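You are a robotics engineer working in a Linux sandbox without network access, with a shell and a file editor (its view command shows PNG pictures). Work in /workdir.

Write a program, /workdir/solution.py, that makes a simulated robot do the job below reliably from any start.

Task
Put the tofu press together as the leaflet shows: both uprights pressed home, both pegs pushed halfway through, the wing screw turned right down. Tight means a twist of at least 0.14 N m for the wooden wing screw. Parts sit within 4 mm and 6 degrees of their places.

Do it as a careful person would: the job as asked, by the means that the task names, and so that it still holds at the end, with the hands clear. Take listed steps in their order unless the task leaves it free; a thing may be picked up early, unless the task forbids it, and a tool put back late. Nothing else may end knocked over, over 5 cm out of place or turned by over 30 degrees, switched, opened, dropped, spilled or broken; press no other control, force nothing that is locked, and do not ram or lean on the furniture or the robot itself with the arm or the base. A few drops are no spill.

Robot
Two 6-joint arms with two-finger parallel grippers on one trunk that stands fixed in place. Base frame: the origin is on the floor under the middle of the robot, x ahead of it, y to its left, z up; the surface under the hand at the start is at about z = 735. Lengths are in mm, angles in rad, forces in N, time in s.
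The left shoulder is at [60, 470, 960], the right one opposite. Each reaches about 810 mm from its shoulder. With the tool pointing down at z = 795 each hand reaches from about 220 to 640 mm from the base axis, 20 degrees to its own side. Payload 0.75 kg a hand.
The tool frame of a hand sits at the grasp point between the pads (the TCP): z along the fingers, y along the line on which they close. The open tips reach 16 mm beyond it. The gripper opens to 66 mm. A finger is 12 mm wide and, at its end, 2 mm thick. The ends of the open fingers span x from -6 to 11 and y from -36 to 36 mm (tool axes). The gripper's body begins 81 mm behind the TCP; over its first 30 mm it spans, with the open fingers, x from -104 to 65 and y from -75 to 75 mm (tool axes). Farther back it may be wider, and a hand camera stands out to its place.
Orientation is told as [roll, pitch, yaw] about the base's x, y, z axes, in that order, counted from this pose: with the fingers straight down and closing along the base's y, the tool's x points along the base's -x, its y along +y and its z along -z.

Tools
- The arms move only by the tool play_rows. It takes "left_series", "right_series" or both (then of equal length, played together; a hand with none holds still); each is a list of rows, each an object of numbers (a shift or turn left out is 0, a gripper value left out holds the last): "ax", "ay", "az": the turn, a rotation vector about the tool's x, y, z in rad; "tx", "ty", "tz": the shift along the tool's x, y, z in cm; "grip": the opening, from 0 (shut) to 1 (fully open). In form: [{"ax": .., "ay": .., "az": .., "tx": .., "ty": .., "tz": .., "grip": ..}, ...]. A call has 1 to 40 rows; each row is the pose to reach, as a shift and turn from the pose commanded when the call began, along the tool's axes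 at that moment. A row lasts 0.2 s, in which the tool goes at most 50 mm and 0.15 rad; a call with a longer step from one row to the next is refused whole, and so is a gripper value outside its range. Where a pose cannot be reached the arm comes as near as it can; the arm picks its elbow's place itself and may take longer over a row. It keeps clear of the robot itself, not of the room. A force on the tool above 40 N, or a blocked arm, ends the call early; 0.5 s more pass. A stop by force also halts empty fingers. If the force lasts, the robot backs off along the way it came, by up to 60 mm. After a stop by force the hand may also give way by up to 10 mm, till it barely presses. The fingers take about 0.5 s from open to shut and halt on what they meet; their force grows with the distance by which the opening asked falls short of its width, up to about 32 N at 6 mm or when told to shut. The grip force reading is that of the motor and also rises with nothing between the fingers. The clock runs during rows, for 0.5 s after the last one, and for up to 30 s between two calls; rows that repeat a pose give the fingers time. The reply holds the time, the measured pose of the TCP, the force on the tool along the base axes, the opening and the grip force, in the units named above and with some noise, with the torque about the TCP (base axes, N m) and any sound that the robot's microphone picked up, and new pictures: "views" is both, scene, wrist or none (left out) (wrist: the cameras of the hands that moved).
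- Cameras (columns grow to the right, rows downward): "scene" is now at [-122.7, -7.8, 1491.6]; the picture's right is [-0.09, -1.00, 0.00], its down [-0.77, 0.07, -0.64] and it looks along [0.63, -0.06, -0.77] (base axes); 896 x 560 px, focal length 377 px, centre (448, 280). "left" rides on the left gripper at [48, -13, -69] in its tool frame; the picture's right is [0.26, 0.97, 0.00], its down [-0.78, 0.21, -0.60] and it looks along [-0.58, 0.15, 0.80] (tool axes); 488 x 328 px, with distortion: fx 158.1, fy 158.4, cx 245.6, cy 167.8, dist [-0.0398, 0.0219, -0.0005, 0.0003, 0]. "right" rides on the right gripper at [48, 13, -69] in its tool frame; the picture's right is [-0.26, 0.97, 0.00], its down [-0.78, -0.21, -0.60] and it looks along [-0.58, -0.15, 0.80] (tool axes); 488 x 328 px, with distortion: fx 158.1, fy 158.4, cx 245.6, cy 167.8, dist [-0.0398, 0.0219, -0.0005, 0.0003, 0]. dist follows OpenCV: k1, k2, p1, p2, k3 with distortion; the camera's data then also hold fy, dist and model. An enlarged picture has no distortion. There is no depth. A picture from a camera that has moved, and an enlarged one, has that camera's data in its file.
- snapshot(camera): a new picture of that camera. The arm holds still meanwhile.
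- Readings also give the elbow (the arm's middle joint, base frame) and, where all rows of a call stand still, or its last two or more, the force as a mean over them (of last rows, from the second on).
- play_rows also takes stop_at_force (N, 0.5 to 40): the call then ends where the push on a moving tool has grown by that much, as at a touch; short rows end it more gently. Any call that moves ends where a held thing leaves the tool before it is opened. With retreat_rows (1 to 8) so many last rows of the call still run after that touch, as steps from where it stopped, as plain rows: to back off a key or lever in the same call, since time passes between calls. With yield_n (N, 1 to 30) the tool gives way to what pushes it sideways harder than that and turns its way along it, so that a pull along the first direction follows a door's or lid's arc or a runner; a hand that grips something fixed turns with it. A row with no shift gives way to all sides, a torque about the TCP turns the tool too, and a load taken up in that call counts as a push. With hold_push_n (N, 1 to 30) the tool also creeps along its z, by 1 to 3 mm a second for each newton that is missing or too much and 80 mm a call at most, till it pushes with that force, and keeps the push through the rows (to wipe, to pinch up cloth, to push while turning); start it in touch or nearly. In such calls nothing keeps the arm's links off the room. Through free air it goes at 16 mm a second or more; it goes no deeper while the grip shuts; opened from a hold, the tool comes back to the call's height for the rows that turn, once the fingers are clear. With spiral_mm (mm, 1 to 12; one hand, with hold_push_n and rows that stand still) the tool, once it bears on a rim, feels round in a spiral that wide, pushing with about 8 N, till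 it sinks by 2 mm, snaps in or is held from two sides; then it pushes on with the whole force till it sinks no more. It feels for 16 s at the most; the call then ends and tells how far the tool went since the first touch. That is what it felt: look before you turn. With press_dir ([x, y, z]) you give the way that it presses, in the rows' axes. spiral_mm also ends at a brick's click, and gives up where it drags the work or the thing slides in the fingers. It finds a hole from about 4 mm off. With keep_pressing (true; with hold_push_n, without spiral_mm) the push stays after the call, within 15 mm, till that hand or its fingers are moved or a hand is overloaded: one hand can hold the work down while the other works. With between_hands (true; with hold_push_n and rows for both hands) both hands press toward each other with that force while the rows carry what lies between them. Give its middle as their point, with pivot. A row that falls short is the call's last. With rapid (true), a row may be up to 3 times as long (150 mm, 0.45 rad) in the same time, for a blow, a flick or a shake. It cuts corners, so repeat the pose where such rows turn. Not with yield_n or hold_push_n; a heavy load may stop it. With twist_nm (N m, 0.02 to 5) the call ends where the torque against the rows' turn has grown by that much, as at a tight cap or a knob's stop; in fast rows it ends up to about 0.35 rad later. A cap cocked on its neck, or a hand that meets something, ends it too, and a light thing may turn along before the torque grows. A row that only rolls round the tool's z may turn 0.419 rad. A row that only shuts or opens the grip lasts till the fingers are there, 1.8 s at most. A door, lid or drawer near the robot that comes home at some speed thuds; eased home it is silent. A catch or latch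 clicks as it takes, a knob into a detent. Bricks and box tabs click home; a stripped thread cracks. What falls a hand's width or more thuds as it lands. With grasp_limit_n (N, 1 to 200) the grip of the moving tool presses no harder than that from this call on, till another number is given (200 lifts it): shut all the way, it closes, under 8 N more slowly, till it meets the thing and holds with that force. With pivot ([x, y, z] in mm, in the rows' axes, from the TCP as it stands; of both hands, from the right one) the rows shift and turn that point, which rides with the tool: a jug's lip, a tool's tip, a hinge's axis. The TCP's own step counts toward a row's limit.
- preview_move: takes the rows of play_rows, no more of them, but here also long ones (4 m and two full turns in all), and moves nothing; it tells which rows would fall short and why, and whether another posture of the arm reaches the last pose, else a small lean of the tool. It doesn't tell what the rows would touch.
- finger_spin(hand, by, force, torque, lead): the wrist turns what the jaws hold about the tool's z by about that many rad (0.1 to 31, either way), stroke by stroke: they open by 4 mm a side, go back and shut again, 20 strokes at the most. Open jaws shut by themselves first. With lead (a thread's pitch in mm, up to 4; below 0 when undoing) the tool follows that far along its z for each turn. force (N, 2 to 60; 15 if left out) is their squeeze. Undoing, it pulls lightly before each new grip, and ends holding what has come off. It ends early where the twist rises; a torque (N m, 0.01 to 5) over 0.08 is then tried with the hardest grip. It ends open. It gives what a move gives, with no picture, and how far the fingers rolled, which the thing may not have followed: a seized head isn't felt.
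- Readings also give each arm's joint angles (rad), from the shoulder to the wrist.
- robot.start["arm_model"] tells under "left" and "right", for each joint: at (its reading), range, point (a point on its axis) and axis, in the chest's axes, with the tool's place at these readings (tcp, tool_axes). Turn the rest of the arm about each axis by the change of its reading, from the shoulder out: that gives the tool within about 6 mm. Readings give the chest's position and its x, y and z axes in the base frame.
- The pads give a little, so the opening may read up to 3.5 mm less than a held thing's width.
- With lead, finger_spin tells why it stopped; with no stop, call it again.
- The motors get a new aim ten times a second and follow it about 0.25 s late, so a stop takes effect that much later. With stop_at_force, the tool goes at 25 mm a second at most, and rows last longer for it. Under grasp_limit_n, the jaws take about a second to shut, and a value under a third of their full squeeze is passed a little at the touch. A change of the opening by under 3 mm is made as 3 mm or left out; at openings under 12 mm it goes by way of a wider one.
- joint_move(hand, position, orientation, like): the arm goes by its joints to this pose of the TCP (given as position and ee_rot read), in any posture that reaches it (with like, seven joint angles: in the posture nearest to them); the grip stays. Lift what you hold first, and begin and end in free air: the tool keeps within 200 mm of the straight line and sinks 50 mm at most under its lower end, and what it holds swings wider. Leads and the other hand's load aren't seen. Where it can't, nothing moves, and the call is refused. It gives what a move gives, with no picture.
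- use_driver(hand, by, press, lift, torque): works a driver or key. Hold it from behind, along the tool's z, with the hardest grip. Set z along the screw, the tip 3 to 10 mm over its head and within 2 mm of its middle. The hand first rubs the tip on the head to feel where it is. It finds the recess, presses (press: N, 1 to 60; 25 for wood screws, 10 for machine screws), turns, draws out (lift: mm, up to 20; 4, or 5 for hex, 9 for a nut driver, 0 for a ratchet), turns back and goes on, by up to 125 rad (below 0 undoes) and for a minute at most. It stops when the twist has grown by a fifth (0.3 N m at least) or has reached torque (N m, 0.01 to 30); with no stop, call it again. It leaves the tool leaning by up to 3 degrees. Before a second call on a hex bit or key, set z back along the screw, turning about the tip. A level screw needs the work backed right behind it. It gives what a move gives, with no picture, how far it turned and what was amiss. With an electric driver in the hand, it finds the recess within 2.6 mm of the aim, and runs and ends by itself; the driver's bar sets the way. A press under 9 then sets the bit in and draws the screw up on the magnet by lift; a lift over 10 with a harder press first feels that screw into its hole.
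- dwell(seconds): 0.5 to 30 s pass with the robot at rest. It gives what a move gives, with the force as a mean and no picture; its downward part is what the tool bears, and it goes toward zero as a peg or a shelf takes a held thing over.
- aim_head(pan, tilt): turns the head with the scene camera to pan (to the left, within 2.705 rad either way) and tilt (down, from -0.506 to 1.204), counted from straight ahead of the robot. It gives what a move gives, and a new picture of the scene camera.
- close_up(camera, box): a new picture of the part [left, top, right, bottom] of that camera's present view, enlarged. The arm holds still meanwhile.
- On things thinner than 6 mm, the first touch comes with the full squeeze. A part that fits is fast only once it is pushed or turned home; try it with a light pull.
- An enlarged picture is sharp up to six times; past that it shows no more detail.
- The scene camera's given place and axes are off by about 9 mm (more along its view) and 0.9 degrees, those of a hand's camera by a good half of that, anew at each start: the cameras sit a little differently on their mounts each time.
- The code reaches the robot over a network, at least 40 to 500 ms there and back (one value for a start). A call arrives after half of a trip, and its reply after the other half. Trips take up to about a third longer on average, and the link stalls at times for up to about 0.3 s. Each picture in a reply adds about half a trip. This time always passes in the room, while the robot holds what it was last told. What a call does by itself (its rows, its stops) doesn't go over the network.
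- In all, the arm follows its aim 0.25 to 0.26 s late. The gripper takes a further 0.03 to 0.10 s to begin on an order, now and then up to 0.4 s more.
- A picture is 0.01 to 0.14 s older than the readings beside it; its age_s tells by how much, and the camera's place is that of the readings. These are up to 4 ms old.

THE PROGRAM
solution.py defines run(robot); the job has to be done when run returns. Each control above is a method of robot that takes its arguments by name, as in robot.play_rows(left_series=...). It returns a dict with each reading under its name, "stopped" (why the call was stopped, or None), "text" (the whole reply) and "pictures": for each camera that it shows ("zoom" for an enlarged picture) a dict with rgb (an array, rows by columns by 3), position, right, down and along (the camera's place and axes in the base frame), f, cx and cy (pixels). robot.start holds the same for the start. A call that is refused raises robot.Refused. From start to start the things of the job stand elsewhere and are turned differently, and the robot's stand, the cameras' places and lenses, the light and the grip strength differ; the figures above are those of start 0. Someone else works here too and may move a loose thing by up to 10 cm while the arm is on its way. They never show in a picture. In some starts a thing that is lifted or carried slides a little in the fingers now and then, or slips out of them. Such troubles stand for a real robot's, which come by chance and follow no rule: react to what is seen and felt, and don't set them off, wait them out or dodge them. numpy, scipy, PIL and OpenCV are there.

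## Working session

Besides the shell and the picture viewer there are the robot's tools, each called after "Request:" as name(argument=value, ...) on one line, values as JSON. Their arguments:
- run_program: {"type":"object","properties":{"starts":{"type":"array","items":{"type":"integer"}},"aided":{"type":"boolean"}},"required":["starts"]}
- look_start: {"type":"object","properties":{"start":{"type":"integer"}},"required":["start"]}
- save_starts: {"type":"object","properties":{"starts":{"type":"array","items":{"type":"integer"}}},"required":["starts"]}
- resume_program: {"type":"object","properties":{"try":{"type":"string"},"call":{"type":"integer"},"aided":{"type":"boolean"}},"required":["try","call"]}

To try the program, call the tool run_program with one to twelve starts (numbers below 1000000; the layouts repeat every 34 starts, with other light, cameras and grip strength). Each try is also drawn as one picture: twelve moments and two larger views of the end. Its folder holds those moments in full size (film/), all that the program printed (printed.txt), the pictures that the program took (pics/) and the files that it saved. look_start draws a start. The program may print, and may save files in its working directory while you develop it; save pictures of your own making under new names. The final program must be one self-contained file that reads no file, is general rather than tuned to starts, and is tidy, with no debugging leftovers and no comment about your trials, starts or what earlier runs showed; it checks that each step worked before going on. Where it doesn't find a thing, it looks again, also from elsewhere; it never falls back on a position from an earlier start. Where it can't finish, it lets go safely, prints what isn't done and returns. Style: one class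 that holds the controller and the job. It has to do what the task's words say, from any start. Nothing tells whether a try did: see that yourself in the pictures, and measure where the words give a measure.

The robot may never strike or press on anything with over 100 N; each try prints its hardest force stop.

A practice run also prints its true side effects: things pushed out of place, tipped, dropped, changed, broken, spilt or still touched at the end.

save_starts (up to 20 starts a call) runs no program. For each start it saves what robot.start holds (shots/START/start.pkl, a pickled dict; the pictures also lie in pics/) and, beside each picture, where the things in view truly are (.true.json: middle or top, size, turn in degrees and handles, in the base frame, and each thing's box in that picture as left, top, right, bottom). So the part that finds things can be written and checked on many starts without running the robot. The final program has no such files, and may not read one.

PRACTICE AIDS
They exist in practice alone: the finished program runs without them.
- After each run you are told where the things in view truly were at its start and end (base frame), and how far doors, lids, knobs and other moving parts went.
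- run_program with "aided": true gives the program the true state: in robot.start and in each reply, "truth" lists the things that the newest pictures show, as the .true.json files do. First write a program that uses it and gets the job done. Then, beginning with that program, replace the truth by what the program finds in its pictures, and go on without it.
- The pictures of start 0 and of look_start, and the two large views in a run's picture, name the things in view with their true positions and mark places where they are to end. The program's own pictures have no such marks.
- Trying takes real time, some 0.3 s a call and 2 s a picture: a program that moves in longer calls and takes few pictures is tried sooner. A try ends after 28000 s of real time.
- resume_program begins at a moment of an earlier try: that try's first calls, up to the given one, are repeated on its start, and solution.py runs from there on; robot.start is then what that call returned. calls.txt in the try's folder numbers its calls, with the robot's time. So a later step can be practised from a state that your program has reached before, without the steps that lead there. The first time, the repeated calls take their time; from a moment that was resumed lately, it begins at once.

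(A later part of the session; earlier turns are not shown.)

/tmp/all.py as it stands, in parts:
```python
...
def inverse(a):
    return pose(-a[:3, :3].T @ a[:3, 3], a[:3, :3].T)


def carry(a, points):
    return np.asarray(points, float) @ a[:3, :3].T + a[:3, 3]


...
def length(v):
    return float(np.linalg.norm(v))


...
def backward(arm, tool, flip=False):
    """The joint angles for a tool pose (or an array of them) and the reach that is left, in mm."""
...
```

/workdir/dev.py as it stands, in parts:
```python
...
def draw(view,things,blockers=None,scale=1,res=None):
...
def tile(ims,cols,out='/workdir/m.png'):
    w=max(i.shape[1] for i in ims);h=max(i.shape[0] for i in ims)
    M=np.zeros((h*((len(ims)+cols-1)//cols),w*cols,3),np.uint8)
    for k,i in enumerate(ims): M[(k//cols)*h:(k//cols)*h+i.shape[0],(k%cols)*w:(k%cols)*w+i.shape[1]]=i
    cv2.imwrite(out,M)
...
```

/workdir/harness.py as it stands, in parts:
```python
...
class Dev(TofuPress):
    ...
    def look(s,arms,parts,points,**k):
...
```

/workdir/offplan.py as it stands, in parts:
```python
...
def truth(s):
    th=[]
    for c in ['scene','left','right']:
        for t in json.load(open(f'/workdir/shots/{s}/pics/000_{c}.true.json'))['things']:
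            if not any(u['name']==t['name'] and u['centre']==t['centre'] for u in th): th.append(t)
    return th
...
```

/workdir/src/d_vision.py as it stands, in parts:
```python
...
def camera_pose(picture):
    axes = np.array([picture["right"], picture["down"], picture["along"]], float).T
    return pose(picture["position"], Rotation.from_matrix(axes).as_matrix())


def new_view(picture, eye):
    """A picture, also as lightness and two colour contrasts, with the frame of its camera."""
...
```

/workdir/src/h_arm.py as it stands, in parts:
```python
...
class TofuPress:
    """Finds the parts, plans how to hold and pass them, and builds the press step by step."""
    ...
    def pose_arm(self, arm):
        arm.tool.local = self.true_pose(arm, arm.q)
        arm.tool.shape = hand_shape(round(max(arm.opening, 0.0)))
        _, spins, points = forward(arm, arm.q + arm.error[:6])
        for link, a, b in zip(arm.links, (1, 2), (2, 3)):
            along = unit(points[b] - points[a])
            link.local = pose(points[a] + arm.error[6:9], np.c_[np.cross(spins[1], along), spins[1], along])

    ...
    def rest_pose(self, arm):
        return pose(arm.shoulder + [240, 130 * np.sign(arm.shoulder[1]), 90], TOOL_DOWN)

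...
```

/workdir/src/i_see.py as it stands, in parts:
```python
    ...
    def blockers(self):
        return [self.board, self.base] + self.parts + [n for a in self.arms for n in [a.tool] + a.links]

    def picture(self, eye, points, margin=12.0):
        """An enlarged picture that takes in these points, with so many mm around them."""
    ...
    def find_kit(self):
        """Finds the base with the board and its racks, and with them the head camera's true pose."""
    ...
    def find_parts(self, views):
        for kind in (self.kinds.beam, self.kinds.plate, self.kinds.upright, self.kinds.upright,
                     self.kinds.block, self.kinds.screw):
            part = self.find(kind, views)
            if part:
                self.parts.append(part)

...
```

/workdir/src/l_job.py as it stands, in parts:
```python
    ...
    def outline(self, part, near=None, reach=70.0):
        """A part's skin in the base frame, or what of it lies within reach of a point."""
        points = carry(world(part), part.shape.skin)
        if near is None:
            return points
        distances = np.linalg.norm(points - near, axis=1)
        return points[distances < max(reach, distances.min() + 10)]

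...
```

Request:
run_program(starts=[34,35,36,37,38,39,40,41,42,43,44,45])

```text
start 34: the program ran to its end; ended at 7 s after 9 calls; force stops 0; side effects: none; picture: runs/025_start34/film.png
truly, at the start (base frame, mm): long mould side middle [625.0, 220.0, 780.0], turned -90.0 degrees; short mould side middle [510.0, 220.0, 777.0], turned -90.0 degrees; locking peg middle [385.0, -280.0, 761.0], turned -90.0 degrees; long mould side middle [570.0, 220.0, 780.0], turned -90.0 degrees; short mould side middle [455.0, 220.0, 777.0], turned -90.0 degrees; locking peg middle [385.0, -335.0, 761.0], turned -90.0 degrees; pressing plate middle [362.0, -115.0, 766.0], turned -117.0 degrees; pressure block middle [472.0, -423.0, 775.0], turned 100.0 degrees; press beam middle [618.0, -385.0, 759.0], turned -90.0 degrees; press upright middle [398.0, 259.0, 818.0], turned -83.0 degrees; press upright middle [297.0, 164.0, 753.0], turned -180.0 degrees; wooden wing screw middle [442.0, -488.0, 762.0], turned -122.0 degrees; tofu press board middle [490.0, -80.0, 753.0], turned -90.0 degrees; tofu press base middle [540.0, -80.0, 759.0], turned -90.0 degrees; one-bamboo tile middle [370.0, 610.0, 740.0], turned 0.0 degrees; five-dot tile middle [339.0, 610.0, 740.0], turned 0.0 degrees
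truly, at the end (base frame, mm): long mould side middle [625.0, 220.0, 780.0], turned -90.0 degrees; short mould side middle [510.0, 220.0, 777.0], turned -90.0 degrees; locking peg middle [385.0, -280.0, 761.0], turned -90.0 degrees; long mould side middle [570.0, 220.0, 780.0], turned -90.0 degrees; short mould side middle [455.0, 220.0, 777.0], turned -90.0 degrees; locking peg middle [385.0, -335.0, 761.0], turned -90.0 degrees; pressing plate middle [362.0, -115.0, 766.0], turned -117.0 degrees; pressure block middle [472.0, -423.0, 775.0], turned 100.0 degrees; press beam middle [618.0, -385.0, 759.0], turned -90.0 degrees; press upright middle [398.0, 259.0, 818.0], turned -83.0 degrees; press upright middle [297.0, 164.0, 753.0], turned -180.0 degrees; wooden wing screw middle [442.0, -488.0, 762.0], turned -122.0 degrees; six-dot tile middle [308.0, 610.0, 740.0], turned -1.0 degrees; seven-dot tile middle [278.0, 610.0, 740.0], turned 0.0 degrees; five-dot tile middle [339.0, 610.0, 740.0], turned 0.0 degrees; nine-dot tile middle [248.0, 610.0, 740.0], turned 0.0 degrees
4598 19

start 35: the program ran to its end; ended at 7 s after 9 calls; force stops 0; side effects: none; picture: runs/025_start35/film.png
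truly, at the start (base frame, mm): long mould side middle [625.0, 320.0, 780.0], turned -90.0 degrees; short mould side middle [510.0, 320.0, 777.0], turned -90.0 degrees; locking peg middle [385.0, -180.0, 761.0], turned -90.0 degrees; long mould side middle [570.0, 320.0, 780.0], turned -90.0 degrees; short mould side middle [455.0, 320.0, 777.0], turned -90.0 degrees; locking peg middle [385.0, -235.0, 761.0], turned -90.0 degrees; pressing plate middle [505.0, -225.0, 766.0], turned -90.0 degrees; pressure block middle [353.0, -425.0, 775.0], turned 56.0 degrees; press beam middle [618.0, -285.0, 759.0], turned -90.0 degrees; press upright middle [413.0, 408.0, 760.0], turned 80.0 degrees; press upright middle [322.0, 255.0, 760.0], turned -176.0 degrees; wooden wing screw middle [500.0, -353.0, 762.0], turned 33.0 degrees; tofu press board middle [490.0, 20.0, 753.0], turned -90.0 degrees; tofu press base middle [540.0, 20.0, 759.0], turned -90.0 degrees
truly, at the end (base frame, mm): long mould side middle [625.0, 320.0, 780.0], turned -90.0 degrees; short mould side middle [510.0, 320.0, 777.0], turned -90.0 degrees; locking peg middle [385.0, -180.0, 761.0], turned -90.0 degrees; long mould side middle [570.0, 320.0, 780.0], turned -90.0 degrees; short mould side middle [455.0, 320.0, 777.0], turned -90.0 degrees; locking peg middle [385.0, -235.0, 761.0], turned -90.0 degrees; pressing plate middle [505.0, -225.0, 766.0], turned -90.0 degrees; pressure block middle [353.0, -425.0, 775.0], turned 56.0 degrees; press beam middle [618.0, -285.0, 759.0], turned -90.0 degrees; press upright middle [413.0, 408.0, 760.0], turned 80.0 degrees; press upright middle [322.0, 255.0, 760.0], turned -176.0 degrees; wooden wing screw middle [500.0, -353.0, 762.0], turned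 33.0 degrees; six-dot tile middle [308.0, 710.0, 740.0], turned -1.0 degrees; seven-dot tile middle [278.0, 710.0, 740.0], turned 0.0 degrees; five-dot tile middle [339.0, 710.0, 740.0], turned 0.0 degrees; nine-dot tile middle [248.0, 710.0, 740.0], turned 0.0 degrees
4630 20

start 36: the program ran to its end; ended at 7 s after 9 calls; force stops 0; side effects: none; picture: runs/025_start36/film.png
truly, at the start (base frame, mm): long mould side middle [575.0, 270.0, 780.0], turned -90.0 degrees; short mould side middle [460.0, 270.0, 777.0], turned -90.0 degrees; locking peg middle [335.0, -230.0, 761.0], turned -90.0 degrees; long mould side middle [520.0, 270.0, 780.0], turned -90.0 degrees; short mould side middle [405.0, 270.0, 777.0], turned -90.0 degrees; locking peg middle [335.0, -285.0, 761.0], turned -90.0 degrees; pressing plate middle [321.0, -34.0, 766.0], turned -65.0 degrees; pressure block middle [369.0, -476.0, 775.0], turned 137.0 degrees; press beam middle [568.0, -335.0, 759.0], turned -90.0 degrees; press upright middle [280.0, 365.0, 760.0], turned 159.0 degrees; press upright middle [305.0, 279.0, 760.0], turned 9.0 degrees; wooden wing screw middle [350.0, -367.0, 762.0], turned 98.0 degrees; tofu press board middle [440.0, -30.0, 753.0], turned -90.0 degrees; tofu press base middle [490.0, -30.0, 759.0], turned -90.0 degrees; tofu press leaflet middle [738.0, -41.0, 868.0], turned -93.0 degrees
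truly, at the end (base frame, mm): long mould side middle [575.0, 270.0, 780.0], turned -90.0 degrees; short mould side middle [460.0, 270.0, 777.0], turned -90.0 degrees; locking peg middle [335.0, -230.0, 761.0], turned -90.0 degrees; long mould side middle [520.0, 270.0, 780.0], turned -90.0 degrees; short mould side middle [405.0, 270.0, 777.0], turned -90.0 degrees; locking peg middle [335.0, -285.0, 761.0], turned -90.0 degrees; pressing plate middle [321.0, -34.0, 766.0], turned -65.0 degrees; pressure block middle [369.0, -476.0, 775.0], turned 137.0 degrees; press beam middle [568.0, -335.0, 759.0], turned -90.0 degrees; press upright middle [280.0, 365.0, 760.0], turned 159.0 degrees; press upright middle [305.0, 279.0, 760.0], turned 9.0 degrees; wooden wing screw middle [350.0, -367.0, 762.0], turned 98.0 degrees; five-dot tile middle [289.0, 660.0, 740.0], turned 0.0 degrees; one-bamboo tile middle [319.0, 660.0, 740.0], turned 0.0 degrees; six-dot tile middle [258.0, 660.0, 740.0], turned -1.0 degrees; four-dot tile middle [350.0, 660.0, 740.0], turned -1.0 degrees
4576 16

start 37: the program ran to its end; ended at 8 s after 9 calls; force stops 0; side effects: none; picture: runs/025_start37/film.png
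truly, at the start (base frame, mm): long mould side middle [625.0, 220.0, 780.0], turned -90.0 degrees; short mould side middle [510.0, 220.0, 777.0], turned -90.0 degrees; locking peg middle [385.0, -280.0, 761.0], turned -90.0 degrees; long mould side middle [570.0, 220.0, 780.0], turned -90.0 degrees; short mould side middle [455.0, 220.0, 777.0], turned -90.0 degrees; locking peg middle [385.0, -335.0, 761.0], turned -90.0 degrees; pressing plate middle [505.0, -325.0, 766.0], turned -90.0 degrees; pressure block middle [469.0, -587.0, 757.0], turned -178.0 degrees; press beam middle [618.0, -385.0, 759.0], turned -90.0 degrees; press upright middle [294.0, 339.0, 751.0], turned 180.0 degrees; press upright middle [340.0, 231.0, 760.0], turned 118.0 degrees; wooden wing screw middle [344.0, -427.0, 762.0], turned 78.0 degrees; tofu press board middle [490.0, -80.0, 753.0], turned -90.0 degrees; tofu press base middle [540.0, -80.0, 759.0], turned -90.0 degrees
truly, at the end (base frame, mm): long mould side middle [625.0, 220.0, 780.0], turned -90.0 degrees; short mould side middle [510.0, 220.0, 777.0], turned -90.0 degrees; locking peg middle [385.0, -280.0, 761.0], turned -90.0 degrees; long mould side middle [570.0, 220.0, 780.0], turned -90.0 degrees; short mould side middle [455.0, 220.0, 777.0], turned -90.0 degrees; locking peg middle [385.0, -335.0, 761.0], turned -90.0 degrees; pressing plate middle [505.0, -325.0, 766.0], turned -90.0 degrees; pressure block middle [469.0, -587.0, 757.0], turned -178.0 degrees; press beam middle [618.0, -385.0, 759.0], turned -90.0 degrees; press upright middle [294.0, 339.0, 751.0], turned 180.0 degrees; press upright middle [340.0, 231.0, 760.0], turned 118.0 degrees; wooden wing screw middle [344.0, -427.0, 762.0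], turned 78.0 degrees; six-dot tile middle [308.0, 610.0, 740.0], turned -1.0 degrees; seven-dot tile middle [278.0, 610.0, 740.0], turned 0.0 degrees; five-dot tile middle [339.0, 610.0, 740.0], turned 0.0 degrees; nine-dot tile middle [248.0, 610.0, 740.0], turned 0.0 degrees
4652 18

start 38: the program ran to its end; ended at 7 s after 9 calls; force stops 0; side effects: none; picture: runs/025_start38/film.png
truly, at the start (base frame, mm): long mould side middle [575.0, 270.0, 780.0], turned -90.0 degrees; short mould side middle [460.0, 270.0, 777.0], turned -90.0 degrees; locking peg middle [335.0, -230.0, 761.0], turned -90.0 degrees; long mould side middle [520.0, 270.0, 780.0], turned -90.0 degrees; short mould side middle [405.0, 270.0, 777.0], turned -90.0 degrees; locking peg middle [335.0, -285.0, 761.0], turned -90.0 degrees; pressing plate middle [483.0, -299.0, 766.0], turned 89.0 degrees; pressure block middle [443.0, -531.0, 757.0], turned -2.0 degrees; press beam middle [568.0, -335.0, 759.0], turned -90.0 degrees; press upright middle [288.0, 276.0, 760.0], turned -165.0 degrees; press upright middle [351.0, 270.0, 818.0], turned -134.0 degrees; wooden wing screw middle [274.0, -423.0, 762.0], turned -136.0 degrees; tofu press board middle [440.0, -30.0, 753.0], turned -90.0 degrees; tofu press base middle [490.0, -30.0, 759.0], turned -90.0 degrees; tea cloth middle [713.0, 405.0, 754.0], its own corners [[748.0, 460.0, 736.0], [735.0, 341.0, 736.0], [698.0, 419.0, 776.0], [701.0, 518.0, 736.0]], 24% lying open; tofu press leaflet middle [736.0, -27.0, 868.0], turned -93.0 degrees
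truly, at the end (base frame, mm): long mould side middle [575.0, 270.0, 780.0], turned -90.0 degrees; short mould side middle [460.0, 270.0, 777.0], turned -90.0 degrees; locking peg middle [335.0, -230.0, 761.0], turned -90.0 degrees; long mould side middle [520.0, 270.0, 780.0], turned -90.0 degrees; short mould side middle [405.0, 270.0, 777.0], turned -90.0 degrees; locking peg middle [335.0, -285.0, 761.0], turned -90.0 degrees; pressing plate middle [483.0, -299.0, 766.0], turned 89.0 degrees; pressure block middle [443.0, -531.0, 757.0], turned -2.0 degrees; press beam middle [568.0, -335.0, 759.0], turned -90.0 degrees; press upright middle [288.0, 276.0, 760.0], turned -165.0 degrees; press upright middle [351.0, 270.0, 818.0], turned -134.0 degrees; wooden wing screw middle [274.0, -423.0, 762.0], turned -136.0 degrees; five-dot tile middle [289.0, 660.0, 740.0], turned 0.0 degrees; one-bamboo tile middle [319.0, 660.0, 740.0], turned 0.0 degrees; six-dot tile middle [258.0, 660.0, 740.0], turned -1.0 degrees; four-dot tile middle [350.0, 660.0, 740.0], turned -1.0 degrees
4654 17

start 39: the program ran to its end; ended at 10 s after 9 calls; force stops 0; side effects: none; picture: runs/025_start39/film.png
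truly, at the start (base frame, mm): long mould side middle [575.0, 270.0, 780.0], turned -90.0 degrees; short mould side middle [460.0, 270.0, 777.0], turned -90.0 degrees; locking peg middle [335.0, -230.0, 761.0], turned -90.0 degrees; long mould side middle [520.0, 270.0, 780.0], turned -90.0 degrees; short mould side middle [405.0, 270.0, 777.0], turned -90.0 degrees; locking peg middle [335.0, -285.0, 761.0], turned -90.0 degrees; pressing plate middle [321.0, -95.0, 766.0], turned 52.0 degrees; pressure block middle [465.0, -332.0, 775.0], turned -127.0 degrees; press beam middle [567.0, -317.0, 759.0], turned 104.0 degrees; press upright middle [328.0, 423.0, 760.0], turned 93.0 degrees; press upright middle [255.0, 233.0, 754.0], turned -180.0 degrees; wooden wing screw middle [466.0, -447.0, 762.0], turned 66.0 degrees; tofu press board middle [440.0, -30.0, 753.0], turned -90.0 degrees; tofu press base middle [490.0, -30.0, 759.0], turned -90.0 degrees; tofu press leaflet middle [750.0, -36.0, 868.0], turned -91.0 degrees
truly, at the end (base frame, mm): long mould side middle [575.0, 270.0, 780.0], turned -90.0 degrees; short mould side middle [460.0, 270.0, 777.0], turned -90.0 degrees; locking peg middle [335.0, -230.0, 761.0], turned -90.0 degrees; long mould side middle [520.0, 270.0, 780.0], turned -90.0 degrees; short mould side middle [405.0, 270.0, 777.0], turned -90.0 degrees; locking peg middle [335.0, -285.0, 761.0], turned -90.0 degrees; pressing plate middle [321.0, -95.0, 766.0], turned 52.0 degrees; pressure block middle [465.0, -332.0, 775.0], turned -127.0 degrees; press beam middle [567.0, -317.0, 759.0], turned 104.0 degrees; press upright middle [328.0, 423.0, 760.0], turned 93.0 degrees; press upright middle [255.0, 233.0, 754.0], turned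 -180.0 degrees; wooden wing screw middle [466.0, -447.0, 762.0], turned 66.0 degrees; five-dot tile middle [289.0, 660.0, 740.0], turned 0.0 degrees; one-bamboo tile middle [320.0, 660.0, 740.0], turned 0.0 degrees; six-dot tile middle [258.0, 660.0, 740.0], turned -1.0 degrees; four-dot tile middle [350.0, 660.0, 740.0], turned -1.0 degrees
4655 20

start 40: the program ran to its end; ended at 7 s after 9 calls; force stops 0; side effects: none; picture: runs/025_start40/film.png
truly, at the start (base frame, mm): long mould side middle [575.0, 270.0, 780.0], turned -90.0 degrees; short mould side middle [460.0, 270.0, 777.0], turned -90.0 degrees; locking peg middle [335.0, -230.0, 761.0], turned -90.0 degrees; long mould side middle [520.0, 270.0, 780.0], turned -90.0 degrees; short mould side middle [405.0, 270.0, 777.0], turned -90.0 degrees; locking peg middle [335.0, -285.0, 761.0], turned -90.0 degrees; pressing plate middle [461.0, -309.0, 766.0], turned -179.0 degrees; pressure block middle [503.0, -448.0, 775.0], turned 48.0 degrees; press beam middle [568.0, -335.0, 759.0], turned -90.0 degrees; press upright middle [330.0, 384.0, 760.0], turned -172.0 degrees; press upright middle [253.0, 276.0, 755.0], turned 180.0 degrees; wooden wing screw middle [325.0, -354.0, 762.0], turned -113.0 degrees; tofu press board middle [440.0, -30.0, 753.0], turned -90.0 degrees; tofu press base middle [490.0, -30.0, 759.0], turned -90.0 degrees; tea cloth middle [713.0, 405.0, 754.0], its own corners [[748.0, 460.0, 736.0], [735.0, 341.0, 736.0], [699.0, 419.0, 776.0], [701.0, 517.0, 736.0]], 24% lying open; nine-bamboo tile middle [442.0, 660.0, 740.0], turned 0.0 degrees
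truly, at the end (base frame, mm): long mould side middle [575.0, 270.0, 780.0], turned -90.0 degrees; short mould side middle [460.0, 270.0, 777.0], turned -90.0 degrees; locking peg middle [335.0, -230.0, 761.0], turned -90.0 degrees; long mould side middle [520.0, 270.0, 780.0], turned -90.0 degrees; short mould side middle [405.0, 270.0, 777.0], turned -90.0 degrees; locking peg middle [335.0, -285.0, 761.0], turned -90.0 degrees; pressing plate middle [461.0, -309.0, 766.0], turned -179.0 degrees; pressure block middle [503.0, -448.0, 775.0], turned 48.0 degrees; press beam middle [568.0, -335.0, 759.0], turned -90.0 degrees; press upright middle [330.0, 384.0, 760.0], turned -172.0 degrees; press upright middle [253.0, 276.0, 755.0], turned 180.0 degrees; wooden wing screw middle [325.0, -354.0, 762.0], turned -113.0 degrees; five-dot tile middle [289.0, 660.0, 740.0], turned 0.0 degrees; one-bamboo tile middle [320.0, 660.0, 740.0], turned 0.0 degrees; six-dot tile middle [258.0, 660.0, 740.0], turned -1.0 degrees; four-dot tile middle [350.0, 660.0, 740.0], turned -1.0 degrees
4497 22

start 41: the program ran to its end; ended at 10 s after 9 calls; force stops 0; side effects: none; picture: runs/025_start41/film.png
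truly, at the start (base frame, mm): long mould side middle [675.0, 270.0, 780.0], turned -90.0 degrees; short mould side middle [560.0, 270.0, 777.0], turned -90.0 degrees; locking peg middle [435.0, -230.0, 761.0], turned -90.0 degrees; long mould side middle [620.0, 270.0, 780.0], turned -90.0 degrees; short mould side middle [505.0, 270.0, 777.0], turned -90.0 degrees; locking peg middle [435.0, -285.0, 761.0], turned -90.0 degrees; pressing plate middle [564.0, -246.0, 766.0], turned 103.0 degrees; pressure block middle [503.0, -542.0, 757.0], turned 177.0 degrees; press beam middle [668.0, -335.0, 759.0], turned -90.0 degrees; press upright middle [419.0, 421.0, 760.0], turned 90.0 degrees; press upright middle [374.0, 207.0, 760.0], turned 166.0 degrees; wooden wing screw middle [590.0, -386.0, 762.0], turned 90.0 degrees; tofu press board middle [540.0, -30.0, 753.0], turned -90.0 degrees; tofu press base middle [590.0, -30.0, 759.0], turned -90.0 degrees; five-dot tile middle [389.0, 660.0, 740.0], turned 0.0 degrees; one-bamboo tile middle [420.0, 660.0, 740.0], turned 0.0 degrees
truly, at the end (base frame, mm): long mould side middle [675.0, 270.0, 780.0], turned -90.0 degrees; short mould side middle [560.0, 270.0, 777.0], turned -90.0 degrees; locking peg middle [435.0, -230.0, 761.0], turned -90.0 degrees; long mould side middle [620.0, 270.0, 780.0], turned -90.0 degrees; short mould side middle [505.0, 270.0, 777.0], turned -90.0 degrees; locking peg middle [435.0, -285.0, 761.0], turned -90.0 degrees; pressing plate middle [564.0, -246.0, 766.0], turned 103.0 degrees; pressure block middle [503.0, -542.0, 757.0], turned 177.0 degrees; press beam middle [668.0, -335.0, 759.0], turned -90.0 degrees; press upright middle [419.0, 421.0, 760.0], turned 90.0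 degrees; press upright middle [374.0, 207.0, 760.0], turned 166.0 degrees; wooden wing screw middle [590.0, -386.0, 762.0], turned 90.0 degrees; nine-dot tile middle [298.0, 660.0, 740.0], turned 0.0 degrees; seven-dot tile middle [328.0, 660.0, 740.0], turned 0.0 degrees; eight-dot tile middle [267.0, 660.0, 740.0], turned 0.0 degrees; six-dot tile middle [358.0, 660.0, 740.0], turned -1.0 degrees
4507 26

start 42: the program ran to its end; ended at 7 s after 9 calls; force stops 0; side effects: none; picture: runs/025_start42/film.png
truly, at the start (base frame, mm): long mould side middle [575.0, 270.0, 780.0], turned -90.0 degrees; short mould side middle [460.0, 270.0, 777.0], turned -90.0 degrees; locking peg middle [335.0, -230.0, 761.0], turned -90.0 degrees; long mould side middle [520.0, 270.0, 780.0], turned -90.0 degrees; short mould side middle [405.0, 270.0, 777.0], turned -90.0 degrees; locking peg middle [335.0, -285.0, 761.0], turned -90.0 degrees; pressing plate middle [455.0, -275.0, 766.0], turned -90.0 degrees; pressure block middle [307.0, -342.0, 775.0], turned 177.0 degrees; press beam middle [568.0, -335.0, 759.0], turned -90.0 degrees; press upright middle [366.0, 354.0, 760.0], turned 92.0 degrees; press upright middle [258.0, 214.0, 756.0], turned 180.0 degrees; wooden wing screw middle [381.0, -501.0, 749.0], turned 101.0 degrees; tofu press board middle [440.0, -30.0, 753.0], turned -90.0 degrees; tofu press base middle [490.0, -30.0, 759.0], turned -90.0 degrees; tofu press leaflet middle [744.0, -29.0, 868.0], turned -93.0 degrees
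truly, at the end (base frame, mm): long mould side middle [575.0, 270.0, 780.0], turned -90.0 degrees; short mould side middle [460.0, 270.0, 777.0], turned -90.0 degrees; locking peg middle [335.0, -230.0, 761.0], turned -90.0 degrees; long mould side middle [520.0, 270.0, 780.0], turned -90.0 degrees; short mould side middle [405.0, 270.0, 777.0], turned -90.0 degrees; locking peg middle [335.0, -285.0, 761.0], turned -90.0 degrees; pressing plate middle [455.0, -275.0, 766.0], turned -90.0 degrees; pressure block middle [307.0, -342.0, 775.0], turned 177.0 degrees; press beam middle [568.0, -335.0, 759.0], turned -90.0 degrees; press upright middle [366.0, 354.0, 760.0], turned 92.0 degrees; press upright middle [258.0, 214.0, 756.0], turned 180.0 degrees; wooden wing screw middle [381.0, -501.0, 749.0], turned 101.0 degrees; five-dot tile middle [289.0, 660.0, 740.0], turned 0.0 degrees; one-bamboo tile middle [320.0, 660.0, 740.0], turned 0.0 degrees; four-dot tile middle [350.0, 660.0, 740.0], turned -1.0 degrees; six-dot tile middle [258.0, 660.0, 740.0], turned -1.0 degrees
4600 19

start 43: the program ran to its end; ended at 10 s after 9 calls; force stops 0; side effects: none; picture: runs/025_start43/film.png
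truly, at the start (base frame, mm): long mould side middle [575.0, 270.0, 780.0], turned -90.0 degrees; short mould side middle [460.0, 270.0, 777.0], turned -90.0 degrees; locking peg middle [335.0, -230.0, 761.0], turned -90.0 degrees; long mould side middle [520.0, 270.0, 780.0], turned -90.0 degrees; short mould side middle [405.0, 270.0, 777.0], turned -90.0 degrees; locking peg middle [335.0, -285.0, 761.0], turned -90.0 degrees; pressing plate middle [468.0, -282.0, 766.0], turned 115.0 degrees; pressure block middle [460.0, -405.0, 775.0], turned -90.0 degrees; press beam middle [568.0, -335.0, 759.0], turned -90.0 degrees; press upright middle [307.0, 409.0, 760.0], turned 168.0 degrees; press upright middle [328.0, 195.0, 760.0], turned -173.0 degrees; wooden wing screw middle [380.0, -438.0, 762.0], turned 102.0 degrees; tofu press board middle [440.0, -30.0, 753.0], turned -90.0 degrees; tofu press base middle [490.0, -30.0, 759.0], turned -90.0 degrees; tea cloth middle [713.0, 405.0, 754.0], its own corners [[748.0, 460.0, 736.0], [735.0, 341.0, 736.0], [698.0, 419.0, 776.0], [701.0, 518.0, 736.0]], 24% lying open
truly, at the end (base frame, mm): long mould side middle [575.0, 270.0, 780.0], turned -90.0 degrees; short mould side middle [460.0, 270.0, 777.0], turned -90.0 degrees; locking peg middle [335.0, -230.0, 761.0], turned -90.0 degrees; long mould side middle [520.0, 270.0, 780.0], turned -90.0 degrees; short mould side middle [405.0, 270.0, 777.0], turned -90.0 degrees; locking peg middle [335.0, -285.0, 761.0], turned -90.0 degrees; pressing plate middle [468.0, -282.0, 766.0], turned 115.0 degrees; pressure block middle [460.0, -405.0, 775.0], turned -90.0 degrees; press beam middle [568.0, -335.0, 759.0], turned -90.0 degrees; press upright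 middle [307.0, 409.0, 760.0], turned 168.0 degrees; press upright middle [328.0, 195.0, 760.0], turned -173.0 degrees; wooden wing screw middle [380.0, -438.0, 762.0], turned 102.0 degrees; five-dot tile middle [289.0, 660.0, 740.0], turned 0.0 degrees; one-bamboo tile middle [319.0, 660.0, 740.0], turned 0.0 degrees; six-dot tile middle [258.0, 660.0, 740.0], turned -1.0 degrees; four-dot tile middle [350.0, 660.0, 740.0], turned -1.0 degrees
4485 29

start 44: the program ran to its end; ended at 7 s after 9 calls; force stops 0; side effects: none; picture: runs/025_start44/film.png
truly, at the start (base frame, mm): long mould side middle [675.0, 220.0, 780.0], turned -90.0 degrees; short mould side middle [560.0, 220.0, 777.0], turned -90.0 degrees; locking peg middle [435.0, -280.0, 761.0], turned -90.0 degrees; long mould side middle [620.0, 220.0, 780.0], turned -90.0 degrees; short mould side middle [505.0, 220.0, 777.0], turned -90.0 degrees; locking peg middle [435.0, -335.0, 761.0], turned -90.0 degrees; pressing plate middle [415.0, -134.0, 766.0], turned 129.0 degrees; press beam middle [660.0, -371.0, 759.0], turned 82.0 degrees; press upright middle [479.0, 349.0, 760.0], turned 130.0 degrees; press upright middle [405.0, 246.0, 760.0], turned 61.0 degrees; wooden wing screw middle [405.0, -412.0, 762.0], turned -118.0 degrees; tofu press board middle [540.0, -80.0, 753.0], turned -90.0 degrees; tofu press base middle [590.0, -80.0, 759.0], turned -90.0 degrees
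truly, at the end (base frame, mm): long mould side middle [675.0, 220.0, 780.0], turned -90.0 degrees; short mould side middle [560.0, 220.0, 777.0], turned -90.0 degrees; locking peg middle [435.0, -280.0, 761.0], turned -90.0 degrees; long mould side middle [620.0, 220.0, 780.0], turned -90.0 degrees; short mould side middle [505.0, 220.0, 777.0], turned -90.0 degrees; locking peg middle [435.0, -335.0, 761.0], turned -90.0 degrees; pressing plate middle [415.0, -134.0, 766.0], turned 129.0 degrees; pressure block middle [569.0, -528.0, 775.0], turned 12.0 degrees; press beam middle [660.0, -371.0, 759.0], turned 82.0 degrees; press upright middle [479.0, 349.0, 760.0], turned 130.0 degrees; press upright middle [405.0, 246.0, 760.0], turned 61.0 degrees; wooden wing screw middle [405.0, -412.0, 762.0], turned -118.0 degrees; nine-dot tile middle [298.0, 610.0, 740.0], turned 0.0 degrees; seven-dot tile middle [328.0, 610.0, 740.0], turned 0.0 degrees; eight-dot tile middle [267.0, 610.0, 740.0], turned 0.0 degrees; six-dot tile middle [358.0, 610.0, 740.0], turned -1.0 degrees
4496 27

start 45: the program ran to its end; ended at 10 s after 9 calls; force stops 0; side effects: none; picture: runs/025_start45/film.png
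truly, at the start (base frame, mm): long mould side middle [625.0, 270.0, 780.0], turned -90.0 degrees; short mould side middle [510.0, 270.0, 777.0], turned -90.0 degrees; locking peg middle [385.0, -230.0, 761.0], turned -90.0 degrees; long mould side middle [570.0, 270.0, 780.0], turned -90.0 degrees; short mould side middle [455.0, 270.0, 777.0], turned -90.0 degrees; locking peg middle [385.0, -285.0, 761.0], turned -90.0 degrees; pressing plate middle [519.0, -316.0, 766.0], turned 77.0 degrees; pressure block middle [409.0, -471.0, 775.0], turned -168.0 degrees; press beam middle [618.0, -335.0, 759.0], turned -90.0 degrees; press upright middle [363.0, 406.0, 760.0], turned 113.0 degrees; press upright middle [307.0, 215.0, 755.0], turned 180.0 degrees; wooden wing screw middle [347.0, -343.0, 762.0], turned -83.0 degrees; tofu press board middle [490.0, -30.0, 753.0], turned -90.0 degrees; tofu press base middle [540.0, -30.0, 759.0], turned -90.0 degrees
truly, at the end (base frame, mm): long mould side middle [625.0, 270.0, 780.0], turned -90.0 degrees; short mould side middle [510.0, 270.0, 777.0], turned -90.0 degrees; locking peg middle [385.0, -230.0, 761.0], turned -90.0 degrees; long mould side middle [570.0, 270.0, 780.0], turned -90.0 degrees; short mould side middle [455.0, 270.0, 777.0], turned -90.0 degrees; locking peg middle [385.0, -285.0, 761.0], turned -90.0 degrees; pressing plate middle [519.0, -316.0, 766.0], turned 77.0 degrees; pressure block middle [409.0, -471.0, 775.0], turned -168.0 degrees; press beam middle [618.0, -335.0, 759.0], turned -90.0 degrees; press upright middle [363.0, 406.0, 760.0], turned 113.0 degrees; press upright middle [307.0, 215.0, 755.0], turned 180.0 degrees; wooden wing screw middle [347.0, -343.0, 762.0],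 turned -83.0 degrees; six-dot tile middle [308.0, 660.0, 740.0], turned -1.0 degrees; seven-dot tile middle [278.0, 660.0, 740.0], turned 0.0 degrees; five-dot tile middle [339.0, 660.0, 740.0], turned 0.0 degrees; nine-dot tile middle [248.0, 660.0, 740.0], turned 0.0 degrees
4600 21
```

```bash
cd /workdir; head -5 runs/024_start18/calls.txt; wc -l runs/024_start18/calls.txt; python3 - <<'E'
import re,collections,numpy as np
for r in ('014','015','016','017','018','019','020','021'):
    L=[l.split() for l in open(f'/workdir/runs/{r}_start18/calls.txt') if l[0].isdigit()]
    print(r,L[0][:2],L[-1][:2],[l.strip() for l in open(f'/workdir/runs/{r}_start18/printed.txt') if l.startswith('==')][-14:])
L=[l.split() for l in open(f'/workdir/runs/021_start18/calls.txt') if l[0].isdigit()]
t=np.array([float(l[1]) for l in L]);d=np.diff(t)
for a in range(0,len(d),60): print(a,' '.join(f"{x:.0f}" if L[i+a+1][3]=='play_rows' else 'p' for i,x in enumerate(d[a:a+60])),f'={d[a:a+60].sum():.0f}')
E
```

```text
1 4.0 s joint_move
2 6.5 s joint_move
3 7.7 s aim_head
4 9.2 s close_up
5 9.5 s close_up
919 runs/024_start18/calls.txt
014 ['1', '4.0'] ['257', '509.2'] ['== checkpoint 34 prepared t=107.6 real=115', '== checkpoint 47 fetched t=131.9 real=132', '== checkpoint 72 far long side t=171.0 real=168', '== checkpoint 83 fetched t=195.7 real=185', '== checkpoint 108 near long side t=234.7 real=222', '== checkpoint 120 fetched t=259.9 real=241', '== checkpoint 153 left short side t=314.6 real=295', '== checkpoint 184 fetched t=382.7 real=355', '== checkpoint 217 right short side t=436.8 real=413', '== checkpoint 228 fetched t=460.8 real=432']
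015 ['1', '4.0'] ['361', '678.4'] ['== checkpoint 239 fetched t=474.9 real=33', '== checkpoint 263 put t=511.7 real=67', '== checkpoint 269 plate t=519.9 real=74', '== checkpoint 283 fetched t=547.1 real=97', '== checkpoint 319 put t=601.9 real=154', '== checkpoint 325 block t=610.0 real=161', '== checkpoint 340 fetched t=643.5 real=196', '== checkpoint 361 put t=677.9 real=298']
016 ['1', '4.0'] ['378', '707.6'] ['== checkpoint 378  t=707.1 real=102']
017 ['1', '4.0'] ['617', '1152.0'] ['== checkpoint 413 fetched t=782.0 real=171', '== checkpoint 440 put t=835.4 real=300', '== checkpoint 449 right upright t=849.3 real=337', '== checkpoint 465 fetched t=879.3 real=406', '== checkpoint 492 put t=923.5 real=510', '== checkpoint 498 beam t=931.1 real=529', '== checkpoint 533 fetched t=1016.3 real=709', '== checkpoint 556 put t=1053.2 real=810', '== checkpoint 562 left peg t=1061.2 real=831', '== checkpoint 577 fetched t=1092.1 real=888', '== checkpoint 611 put t=1142.8 real=1051', '== checkpoint 617 right peg t=1151.6 real=1069']
018 ['1', '4.0'] ['676', '1265.7'] ['== checkpoint 632 peg t=1181.2 real=76', '== checkpoint 649 fetched t=1216.9 real=170', '== checkpoint 676 put t=1265.2 real=305']
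019 ['1', '4.0'] ['702', '1330.1'] ['== checkpoint 685 released t=1280.0 real=30', '== checkpoint 696  t=1312.0 real=63', '== checkpoint 699  t=1320.6 real=74', '== checkpoint 702  t=1329.6 real=88']
020 ['1', '4.0'] ['847', '1713.2'] ['== checkpoint 847  t=1713.2 real=883']
021 ['1', '4.0'] ['900', '1841.5'] ['== checkpoint 854  t=1732.2 real=32', '== checkpoint 867  t=1762.6 real=95', '== checkpoint 883  t=1801.0 real=157']
0 p p p p p p p p p p p 2 p 6 p p 5 p 6 p 7 p 1 p 5 p p 5 p 6 p 6 p 2 6 p p 3 p p 3 2 2 2 2 3 9 1 p p 3 2 p p 2 2 2 2 2 2 =154
60 2 2 2 p p 1 2 2 3 p p 2 9 3 p p 3 p p 3 2 3 8 p p 3 2 p p 2 2 2 2 2 2 2 2 2 2 p p 1 2 2 3 p p 2 9 1 p p 3 2 p p 3 2 3 9 =110
120 3 p p 4 2 p p 2 2 2 2 2 2 2 2 2 2 2 2 2 2 2 2 2 p p 1 2 2 3 p p 5 8 p p 3 2 p p 2 2 2 3 6 2 6 p p p 4 2 p p p 3 2 1 1 2 =103
180 3 8 p 9 2 p p 4 2 p p 2 2 2 2 2 2 2 2 2 2 2 2 2 2 2 2 2 p p 1 2 2 3 p p 4 7 p p 4 p p 5 2 2 p p 3 2 p p 3 2 2 3 p p 7 p =111
240 p 2 2 p p 2 2 2 2 2 2 2 p p 2 2 2 2 2 2 p p 1 2 2 3 p p 2 9 2 p p 3 p p 3 2 2 3 p p 9 p p 2 2 p p 2 2 2 2 2 2 2 p p 2 2 =96
300 2 2 2 2 2 2 2 2 p p 3 2 2 2 2 2 p p 2 2 2 3 p p 9 p 2 8 p p 4 p p 2 2 2 3 p p 10 3 p p 3 2 p p 2 2 2 2 p p 2 2 2 2 2 p p =100
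360 4 2 2 2 2 2 2 2 p p 4 1 2 2 3 p p p p 2 8 p p 3 p p 3 2 2 3 p p 9 2 9 4 p p p 3 p p p 3 2 2 1 2 2 3 7 p 9 9 5 p p 4 2 p =132
420 p 2 2 2 2 2 2 2 1 2 1 2 p p 2 2 2 p p 3 2 2 1 2 2 3 p p 2 9 2 p p 3 2 p p 3 2 2 2 3 p p 9 p p 3 2 p p 2 2 2 2 2 2 2 2 2 =99
480 2 p p 2 2 2 2 2 2 p p 2 2 2 2 p p 8 9 5 p p 3 2 p p 3 2 2 3 p p 12 1 2 7 p p p 3 p p p 3 2 1 2 2 3 9 1 p 9 2 p p 3 2 p p =123
540 2 2 2 2 p p 2 2 2 2 2 2 2 p p 1 2 2 3 p p 11 p 1 5 p p 3 p p 3 2 2 3 p p 4 p p 4 2 p p 3 2 2 2 2 2 2 2 p p 3 2 2 2 2 2 2 =99
600 2 2 2 p p 3 2 2 p p 2 2 2 3 p p 4 7 p p 3 2 3 2 p p 3 2 p p 3 2 9 4 p p 5 2 p p 4 2 2 2 2 3 p p 10 6 p p 2 2 p p 2 2 2 2 =115
660 2 2 2 2 1 2 p p 2 2 2 2 2 p p 6 p p 1 2 2 3 p p 4 9 p p 3 2 8 1 2 2 3 2 8 p p 3 2 2 2 2 11 1 2 2 3 2 8 p p 3 2 2 2 9 1 2 =135
720 2 3 2 7 p p 3 2 2 2 2 9 1 2 2 3 2 7 p p 3 2 10 1 2 2 3 2 8 p p 3 2 9 1 2 2 3 2 8 p p 3 2 9 1 2 2 3 2 8 p p 3 2 2 8 1 1 2 =163
780 3 2 7 p p 3 2 2 2 2 10 1 2 2 3 2 8 p p 3 2 2 2 7 1 2 2 3 2 7 p p 3 2 9 1 2 2 3 2 8 p p 3 2 2 2 8 1 2 2 3 2 8 p p 3 2 2 2 =154
840 2 7 1 2 2 3 4 8 p p 3 2 2 7 p p 2 2 2 3 2 7 p p 3 2 10 p p 3 2 2 3 2 7 p p 3 2 2 2 2 10 p p 2 2 2 3 2 7 p p 4 2 2 2 2 2 =144
```

```bash
cd /workdir; ls runs/024_start18/pics | head; cat > prof.py <<'E'
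exec(open('/workdir/dev.py').read())
from PIL import Image
def load(f):
    d={k:np.array(v) if isinstance(v,list) else v for k,v in json.load(open(f+'.json')).items()};d['rgb']=np.array(Image.open(f+'.png'));return d
def ck(f):
    n,d=pickle.load(open('/workdir/runs/'+f,'rb'));c=TofuPress.__new__(TofuPress);vars(c).update(d);return c
if __name__=='__main__':
    c=ck('024_start18/ck_906.pkl');fs=sorted(glob.glob('runs/024_start18/pics/*zoom.png'));print([f[-12:-9] for f in fs])
    import cProfile,pstats
    q=[load(f[:-4]) for f in fs[8:10]];arm=c.arms[1];st=c.steps[11]
    arm.tool.local=camera_pose(q[0])@inverse(arm.eye.local);arm.q=backward(arm,arm.tool.local)[0];c.pose_arm(arm);arm.held=None
    c.picture=lambda eye,*a,**k:new_view(q[eye is c.head],eye)
    p=cProfile.Profile();p.enable();r=c.look([arm],[st.part],None);p.disable();print(r.share(c.base),r.share(st.part),sum(len(g.pixels) for g in r.groups),len(r.groups))
    pstats.Stats(p).sort_stats('cumtime').print_stats(22)
E
OPENBLAS_NUM_THREADS=1 python3 prof.py | cut -c1-130
```

```text
961_zoom.json
961_zoom.png
962_zoom.json
962_zoom.png
964_zoom.json
964_zoom.png
965_zoom.json
965_zoom.png
971_zoom.json
971_zoom.png
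['961', '962', '964', '965', '971', '972', '975', '976', '983', '984', '986', '987', '993', '994']
0.3064332304292182 0.41454610600388747 1214 22
         173541 function calls (168131 primitive calls) in 0.541 seconds

   Ordered by: cumulative time
   List reduced from 167 to 22 due to restriction <22>

   ncalls  tottime  percall  cumtime  percall filename:lineno(function)
        1    0.000    0.000    0.541    0.541 /tmp/all.py:1312(look)
        1    0.000    0.000    0.508    0.508 /tmp/all.py:1355(match)
        1    0.017    0.017    0.508    0.508 /tmp/all.py:546(fit)
      140    0.018    0.000    0.290    0.002 /tmp/all.py:478(visible_edges)
      140    0.092    0.001    0.164    0.001 /tmp/all.py:431(hidden)
      330    0.020    0.000    0.119    0.000 /tmp/all.py:528(edge_rows)
     4584    0.074    0.000    0.074    0.000 {method 'reduce' of 'numpy.ufunc' objects}
      140    0.024    0.000    0.072    0.001 /tmp/all.py:457(outline_of)
      110    0.025    0.000    0.062    0.001 /tmp/all.py:505(find_edges)
     2359    0.002    0.000    0.031    0.000 {method 'sum' of 'numpy.ndarray' objects}
        2    0.000    0.000    0.028    0.014 /workdir/prof.py:12(<lambda>)
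        2    0.007    0.004    0.028    0.014 /tmp/all.py:398(new_view)
      750    0.010    0.000    0.028    0.000 /tmp/all.py:407(project)
      112    0.001    0.000    0.025    0.000 {built-in method builtins.sum}
      440    0.004    0.000    0.024    0.000 /tmp/all.py:511(<genexpr>)
      330    0.003    0.000    0.019    0.000 /tmp/all.py:494(sample)
      405    0.000    0.000    0.019    0.000 {method 'min' of 'numpy.ndarray' objects}
```

```bash
cd /workdir; cat > offfind.py <<'E'
exec(open('/workdir/prof.py').read().split('if __name__')[0])
exec(open('/workdir/offplan.py').read().split('def setup')[0].split('\n',1)[1])
class Mock:
    def __init__(s,n):
        s.start=pickle.load(open(f'/workdir/shots/{n%34}/start.pkl','rb'));d=glob.glob(f'/workdir/runs/*_start{n}/pics')[0]
        s.p=load(sorted(glob.glob(d+'/*scene.png'))[-1][:-4]);s.big=cv2.resize(s.p['rgb'],None,fx=4,fy=4,interpolation=cv2.INTER_CUBIC)
        for f in sorted(glob.glob(d+'/*zoom.png')):
            z=load(f[:-4]);x,y=round(s.p['cx']*4-z['cx']),round(s.p['cy']*4-z['cy']);s.big[y:y+560,x:x+896]=z['rgb']
    def aim_head(s,**k): return {**s.start,'pictures':{'scene':s.p}}
    def close_up(s,camera,box):
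        k=896/(box[2]-box[0]);M=np.array([[4/k,0,box[0]*4+2/k-.5],[0,4/k,box[1]*4+2/k-.5]])
        rgb=cv2.warpAffine(s.big,M,(896,560),flags=cv2.INTER_CUBIC|cv2.WARP_INVERSE_MAP)
        return {'pictures':{'zoom':{**s.p,'rgb':rgb,'f':s.p['f']*k,'cx':(s.p['cx']-box[0])*k,'cy':(s.p['cy']-box[1])*k}}}
def test(n,show=False):
    c=TofuPress(Mock(n));c.take=lambda r:r
    for a in c.arms: a.q=backward(a,c.rest_pose(a))[0];c.pose_arm(a)
    t0=time.time();views=c.find_kit();c.find_parts(views);th=truth(n%34)
    b=[t for t in th if t['name']=='long mould side'];B=np.array([max(t['centre'][0] for t in b)-85,b[0]['centre'][1]-300,771]);o=f'{n}'
    for p in c.parts[6:]:
        ts=[t for t in th if p.name.split()[-1] in t['name']];k=carry(inverse(c.base.local),p.local[:3,3])+B
        if not ts: o+=f' | {p.name} ?';continue
        t=min(ts,key=lambda t:length(k-t['centre']));d=k-t['centre']
        o+=f" | {p.name[-5:]} {p.merit:.2f} {d[0]:.0f},{d[1]:.0f},{d[2]:.0f} t{np.arccos(p.local[2,2])/DEG:.0f}/{t['tilt']:.0f}"+('!!' if length(d)>4 else '')
    print(o,len(c.parts),f'{time.time()-t0:.0f}s',flush=True)
    if show: tile([draw(c.picture(c.head,c.outline(p),25),[p],c.blockers(),.55) for p in c.parts[6:]],3,f'/tmp/f{n}.png')
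    return c
if __name__=='__main__':
    for n in map(int,sys.argv[1:]): test(n,True)
E
export OPENBLAS_NUM_THREADS=1; (python3 offfind.py 34 35 36 37 38 39 > /tmp/a.txt 2>&1 &  python3 offfind.py 40 41 42 43 44 45 > /tmp/b.txt 2>&1; wait); cat /tmp/a.txt /tmp/b.txt
```

```text
34 | beam 0.74 0,-0,-0 t0/0 | plate 0.93 -0,0,-0 t0/0 | right 0.91 0,0,-1 t80/80 | right 0.56 -6,-3,0 t6/0!! | block 0.87 -0,-0,-0 t1/0 | screw 0.48 -15,14,21 t98/103!! 12 44s
35 | beam 0.74 0,-0,-0 t0/0 | plate 0.92 -0,-0,0 t0/0 | right 0.89 0,-0,0 t90/90 | right 0.77 -9,-6,11 t92/90!! | block 0.86 -0,-0,-1 t1/0 | screw 0.77 -1,1,1 t104/103 12 55s
36 | beam 0.78 -1,-2,2 t0/0 | plate 0.90 -1,-0,1 t1/0 | right 0.91 0,1,-0 t90/90 | right 0.87 -0,1,-0 t91/90 | screw 0.74 -1,-3,1 t104/103 11 42s
37 | beam 0.73 0,-0,-0 t0/0 | plate 0.91 -0,0,0 t0/0 | right 0.91 0,1,-1 t90/90 | right 0.82 0,0,-0 t80/78 | block 0.92 1,-0,-1 t90/90 | screw 0.73 -2,0,0 t104/103 12 45s
38 | beam 0.70 0,-0,-0 t0/0 | plate 0.92 -0,0,0 t0/0 | right 0.49 -28,-18,58 t2/90!! | right 0.65 -11,-6,11 t3/0!! | block 0.93 1,-0,-1 t90/90 | screw 0.73 0,-1,-0 t107/112 12 47s
39 | beam 0.46 1,1,2 t6/0 | plate 0.95 -0,-0,0 t0/0 | right 0.95 0,1,-1 t90/90 | right 0.92 -0,1,-0 t90/90 | block 0.89 -0,-0,-0 t1/0 | screw 0.77 -1,0,-0 t104/103 12 51s
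40 | beam 0.69 -0,-0,0 t0/0 | plate 0.93 -0,-0,0 t0/0 | right 0.84 -7,-6,12 t88/90!! | right 0.59 -13,-11,51 t176/105!! | block 0.86 -0,0,-0 t1/0 | screw 0.68 -1,1,3 t99/103 12 46s
41 | beam 0.71 -0,-0,0 t0/0 | plate 0.92 -0,-0,0 t0/0 | right 0.91 0,1,0 t80/80 | right 0.91 0,0,-0 t90/90 | block 0.94 0,-1,-1 t90/90 | screw 0.76 -1,-0,0 t104/103 12 49s
42 | beam 0.76 0,-0,-0 t0/0 | plate 0.91 -0,0,0 t0/0 | right 0.89 0,0,0 t90/90 | right 0.93 -0,0,-0 t99/100 | block 0.86 -0,-0,-1 t1/0 | screw 0.31 -7,25,31 t116/88!! 12 53s
43 | beam 0.72 -0,-0,0 t0/0 | plate 0.93 -0,-0,0 t1/0 | right 0.91 1,0,-1 t90/90 | right 0.71 -1,-2,8 t81/90!! | block 0.88 0,-0,-0 t1/0 | screw 0.63 -2,-0,1 t104/103 12 45s
44 | beam 0.77 1,-0,-1 t0/0 | plate 0.76 -0,-0,0 t1/0 | right 0.88 -5,-3,6 t89/90!! | right 0.88 -0,-0,0 t90/90 | block 0.89 0,-0,-1 t1/0 | screw 0.71 0,-1,0 t102/103 12 51s
45 | beam 0.73 0,-0,-0 t0/0 | plate 0.93 -0,-0,0 t0/0 | right 0.92 1,0,-0 t90/90 | right 0.93 0,0,-0 t97/96 | block 0.86 -0,0,-0 t1/0 | screw 0.70 1,0,-0 t100/106 12 51s
```

```bash
cd /workdir; cat > /tmp/s.py <<'E'
exec(open('/workdir/offfind.py').read().split('def test')[0])
ims=[]
for n in map(int,sys.argv[1:]):
    m=Mock(n);ims.append(cv2.resize(m.big[4*235:4*425,4*150:4*760,::-1],None,fx=.65,fy=.65,interpolation=cv2.INTER_AREA))
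tile(ims,1)
E
python3 /tmp/s.py 34 36 38 40
```

```text
(no output)
```

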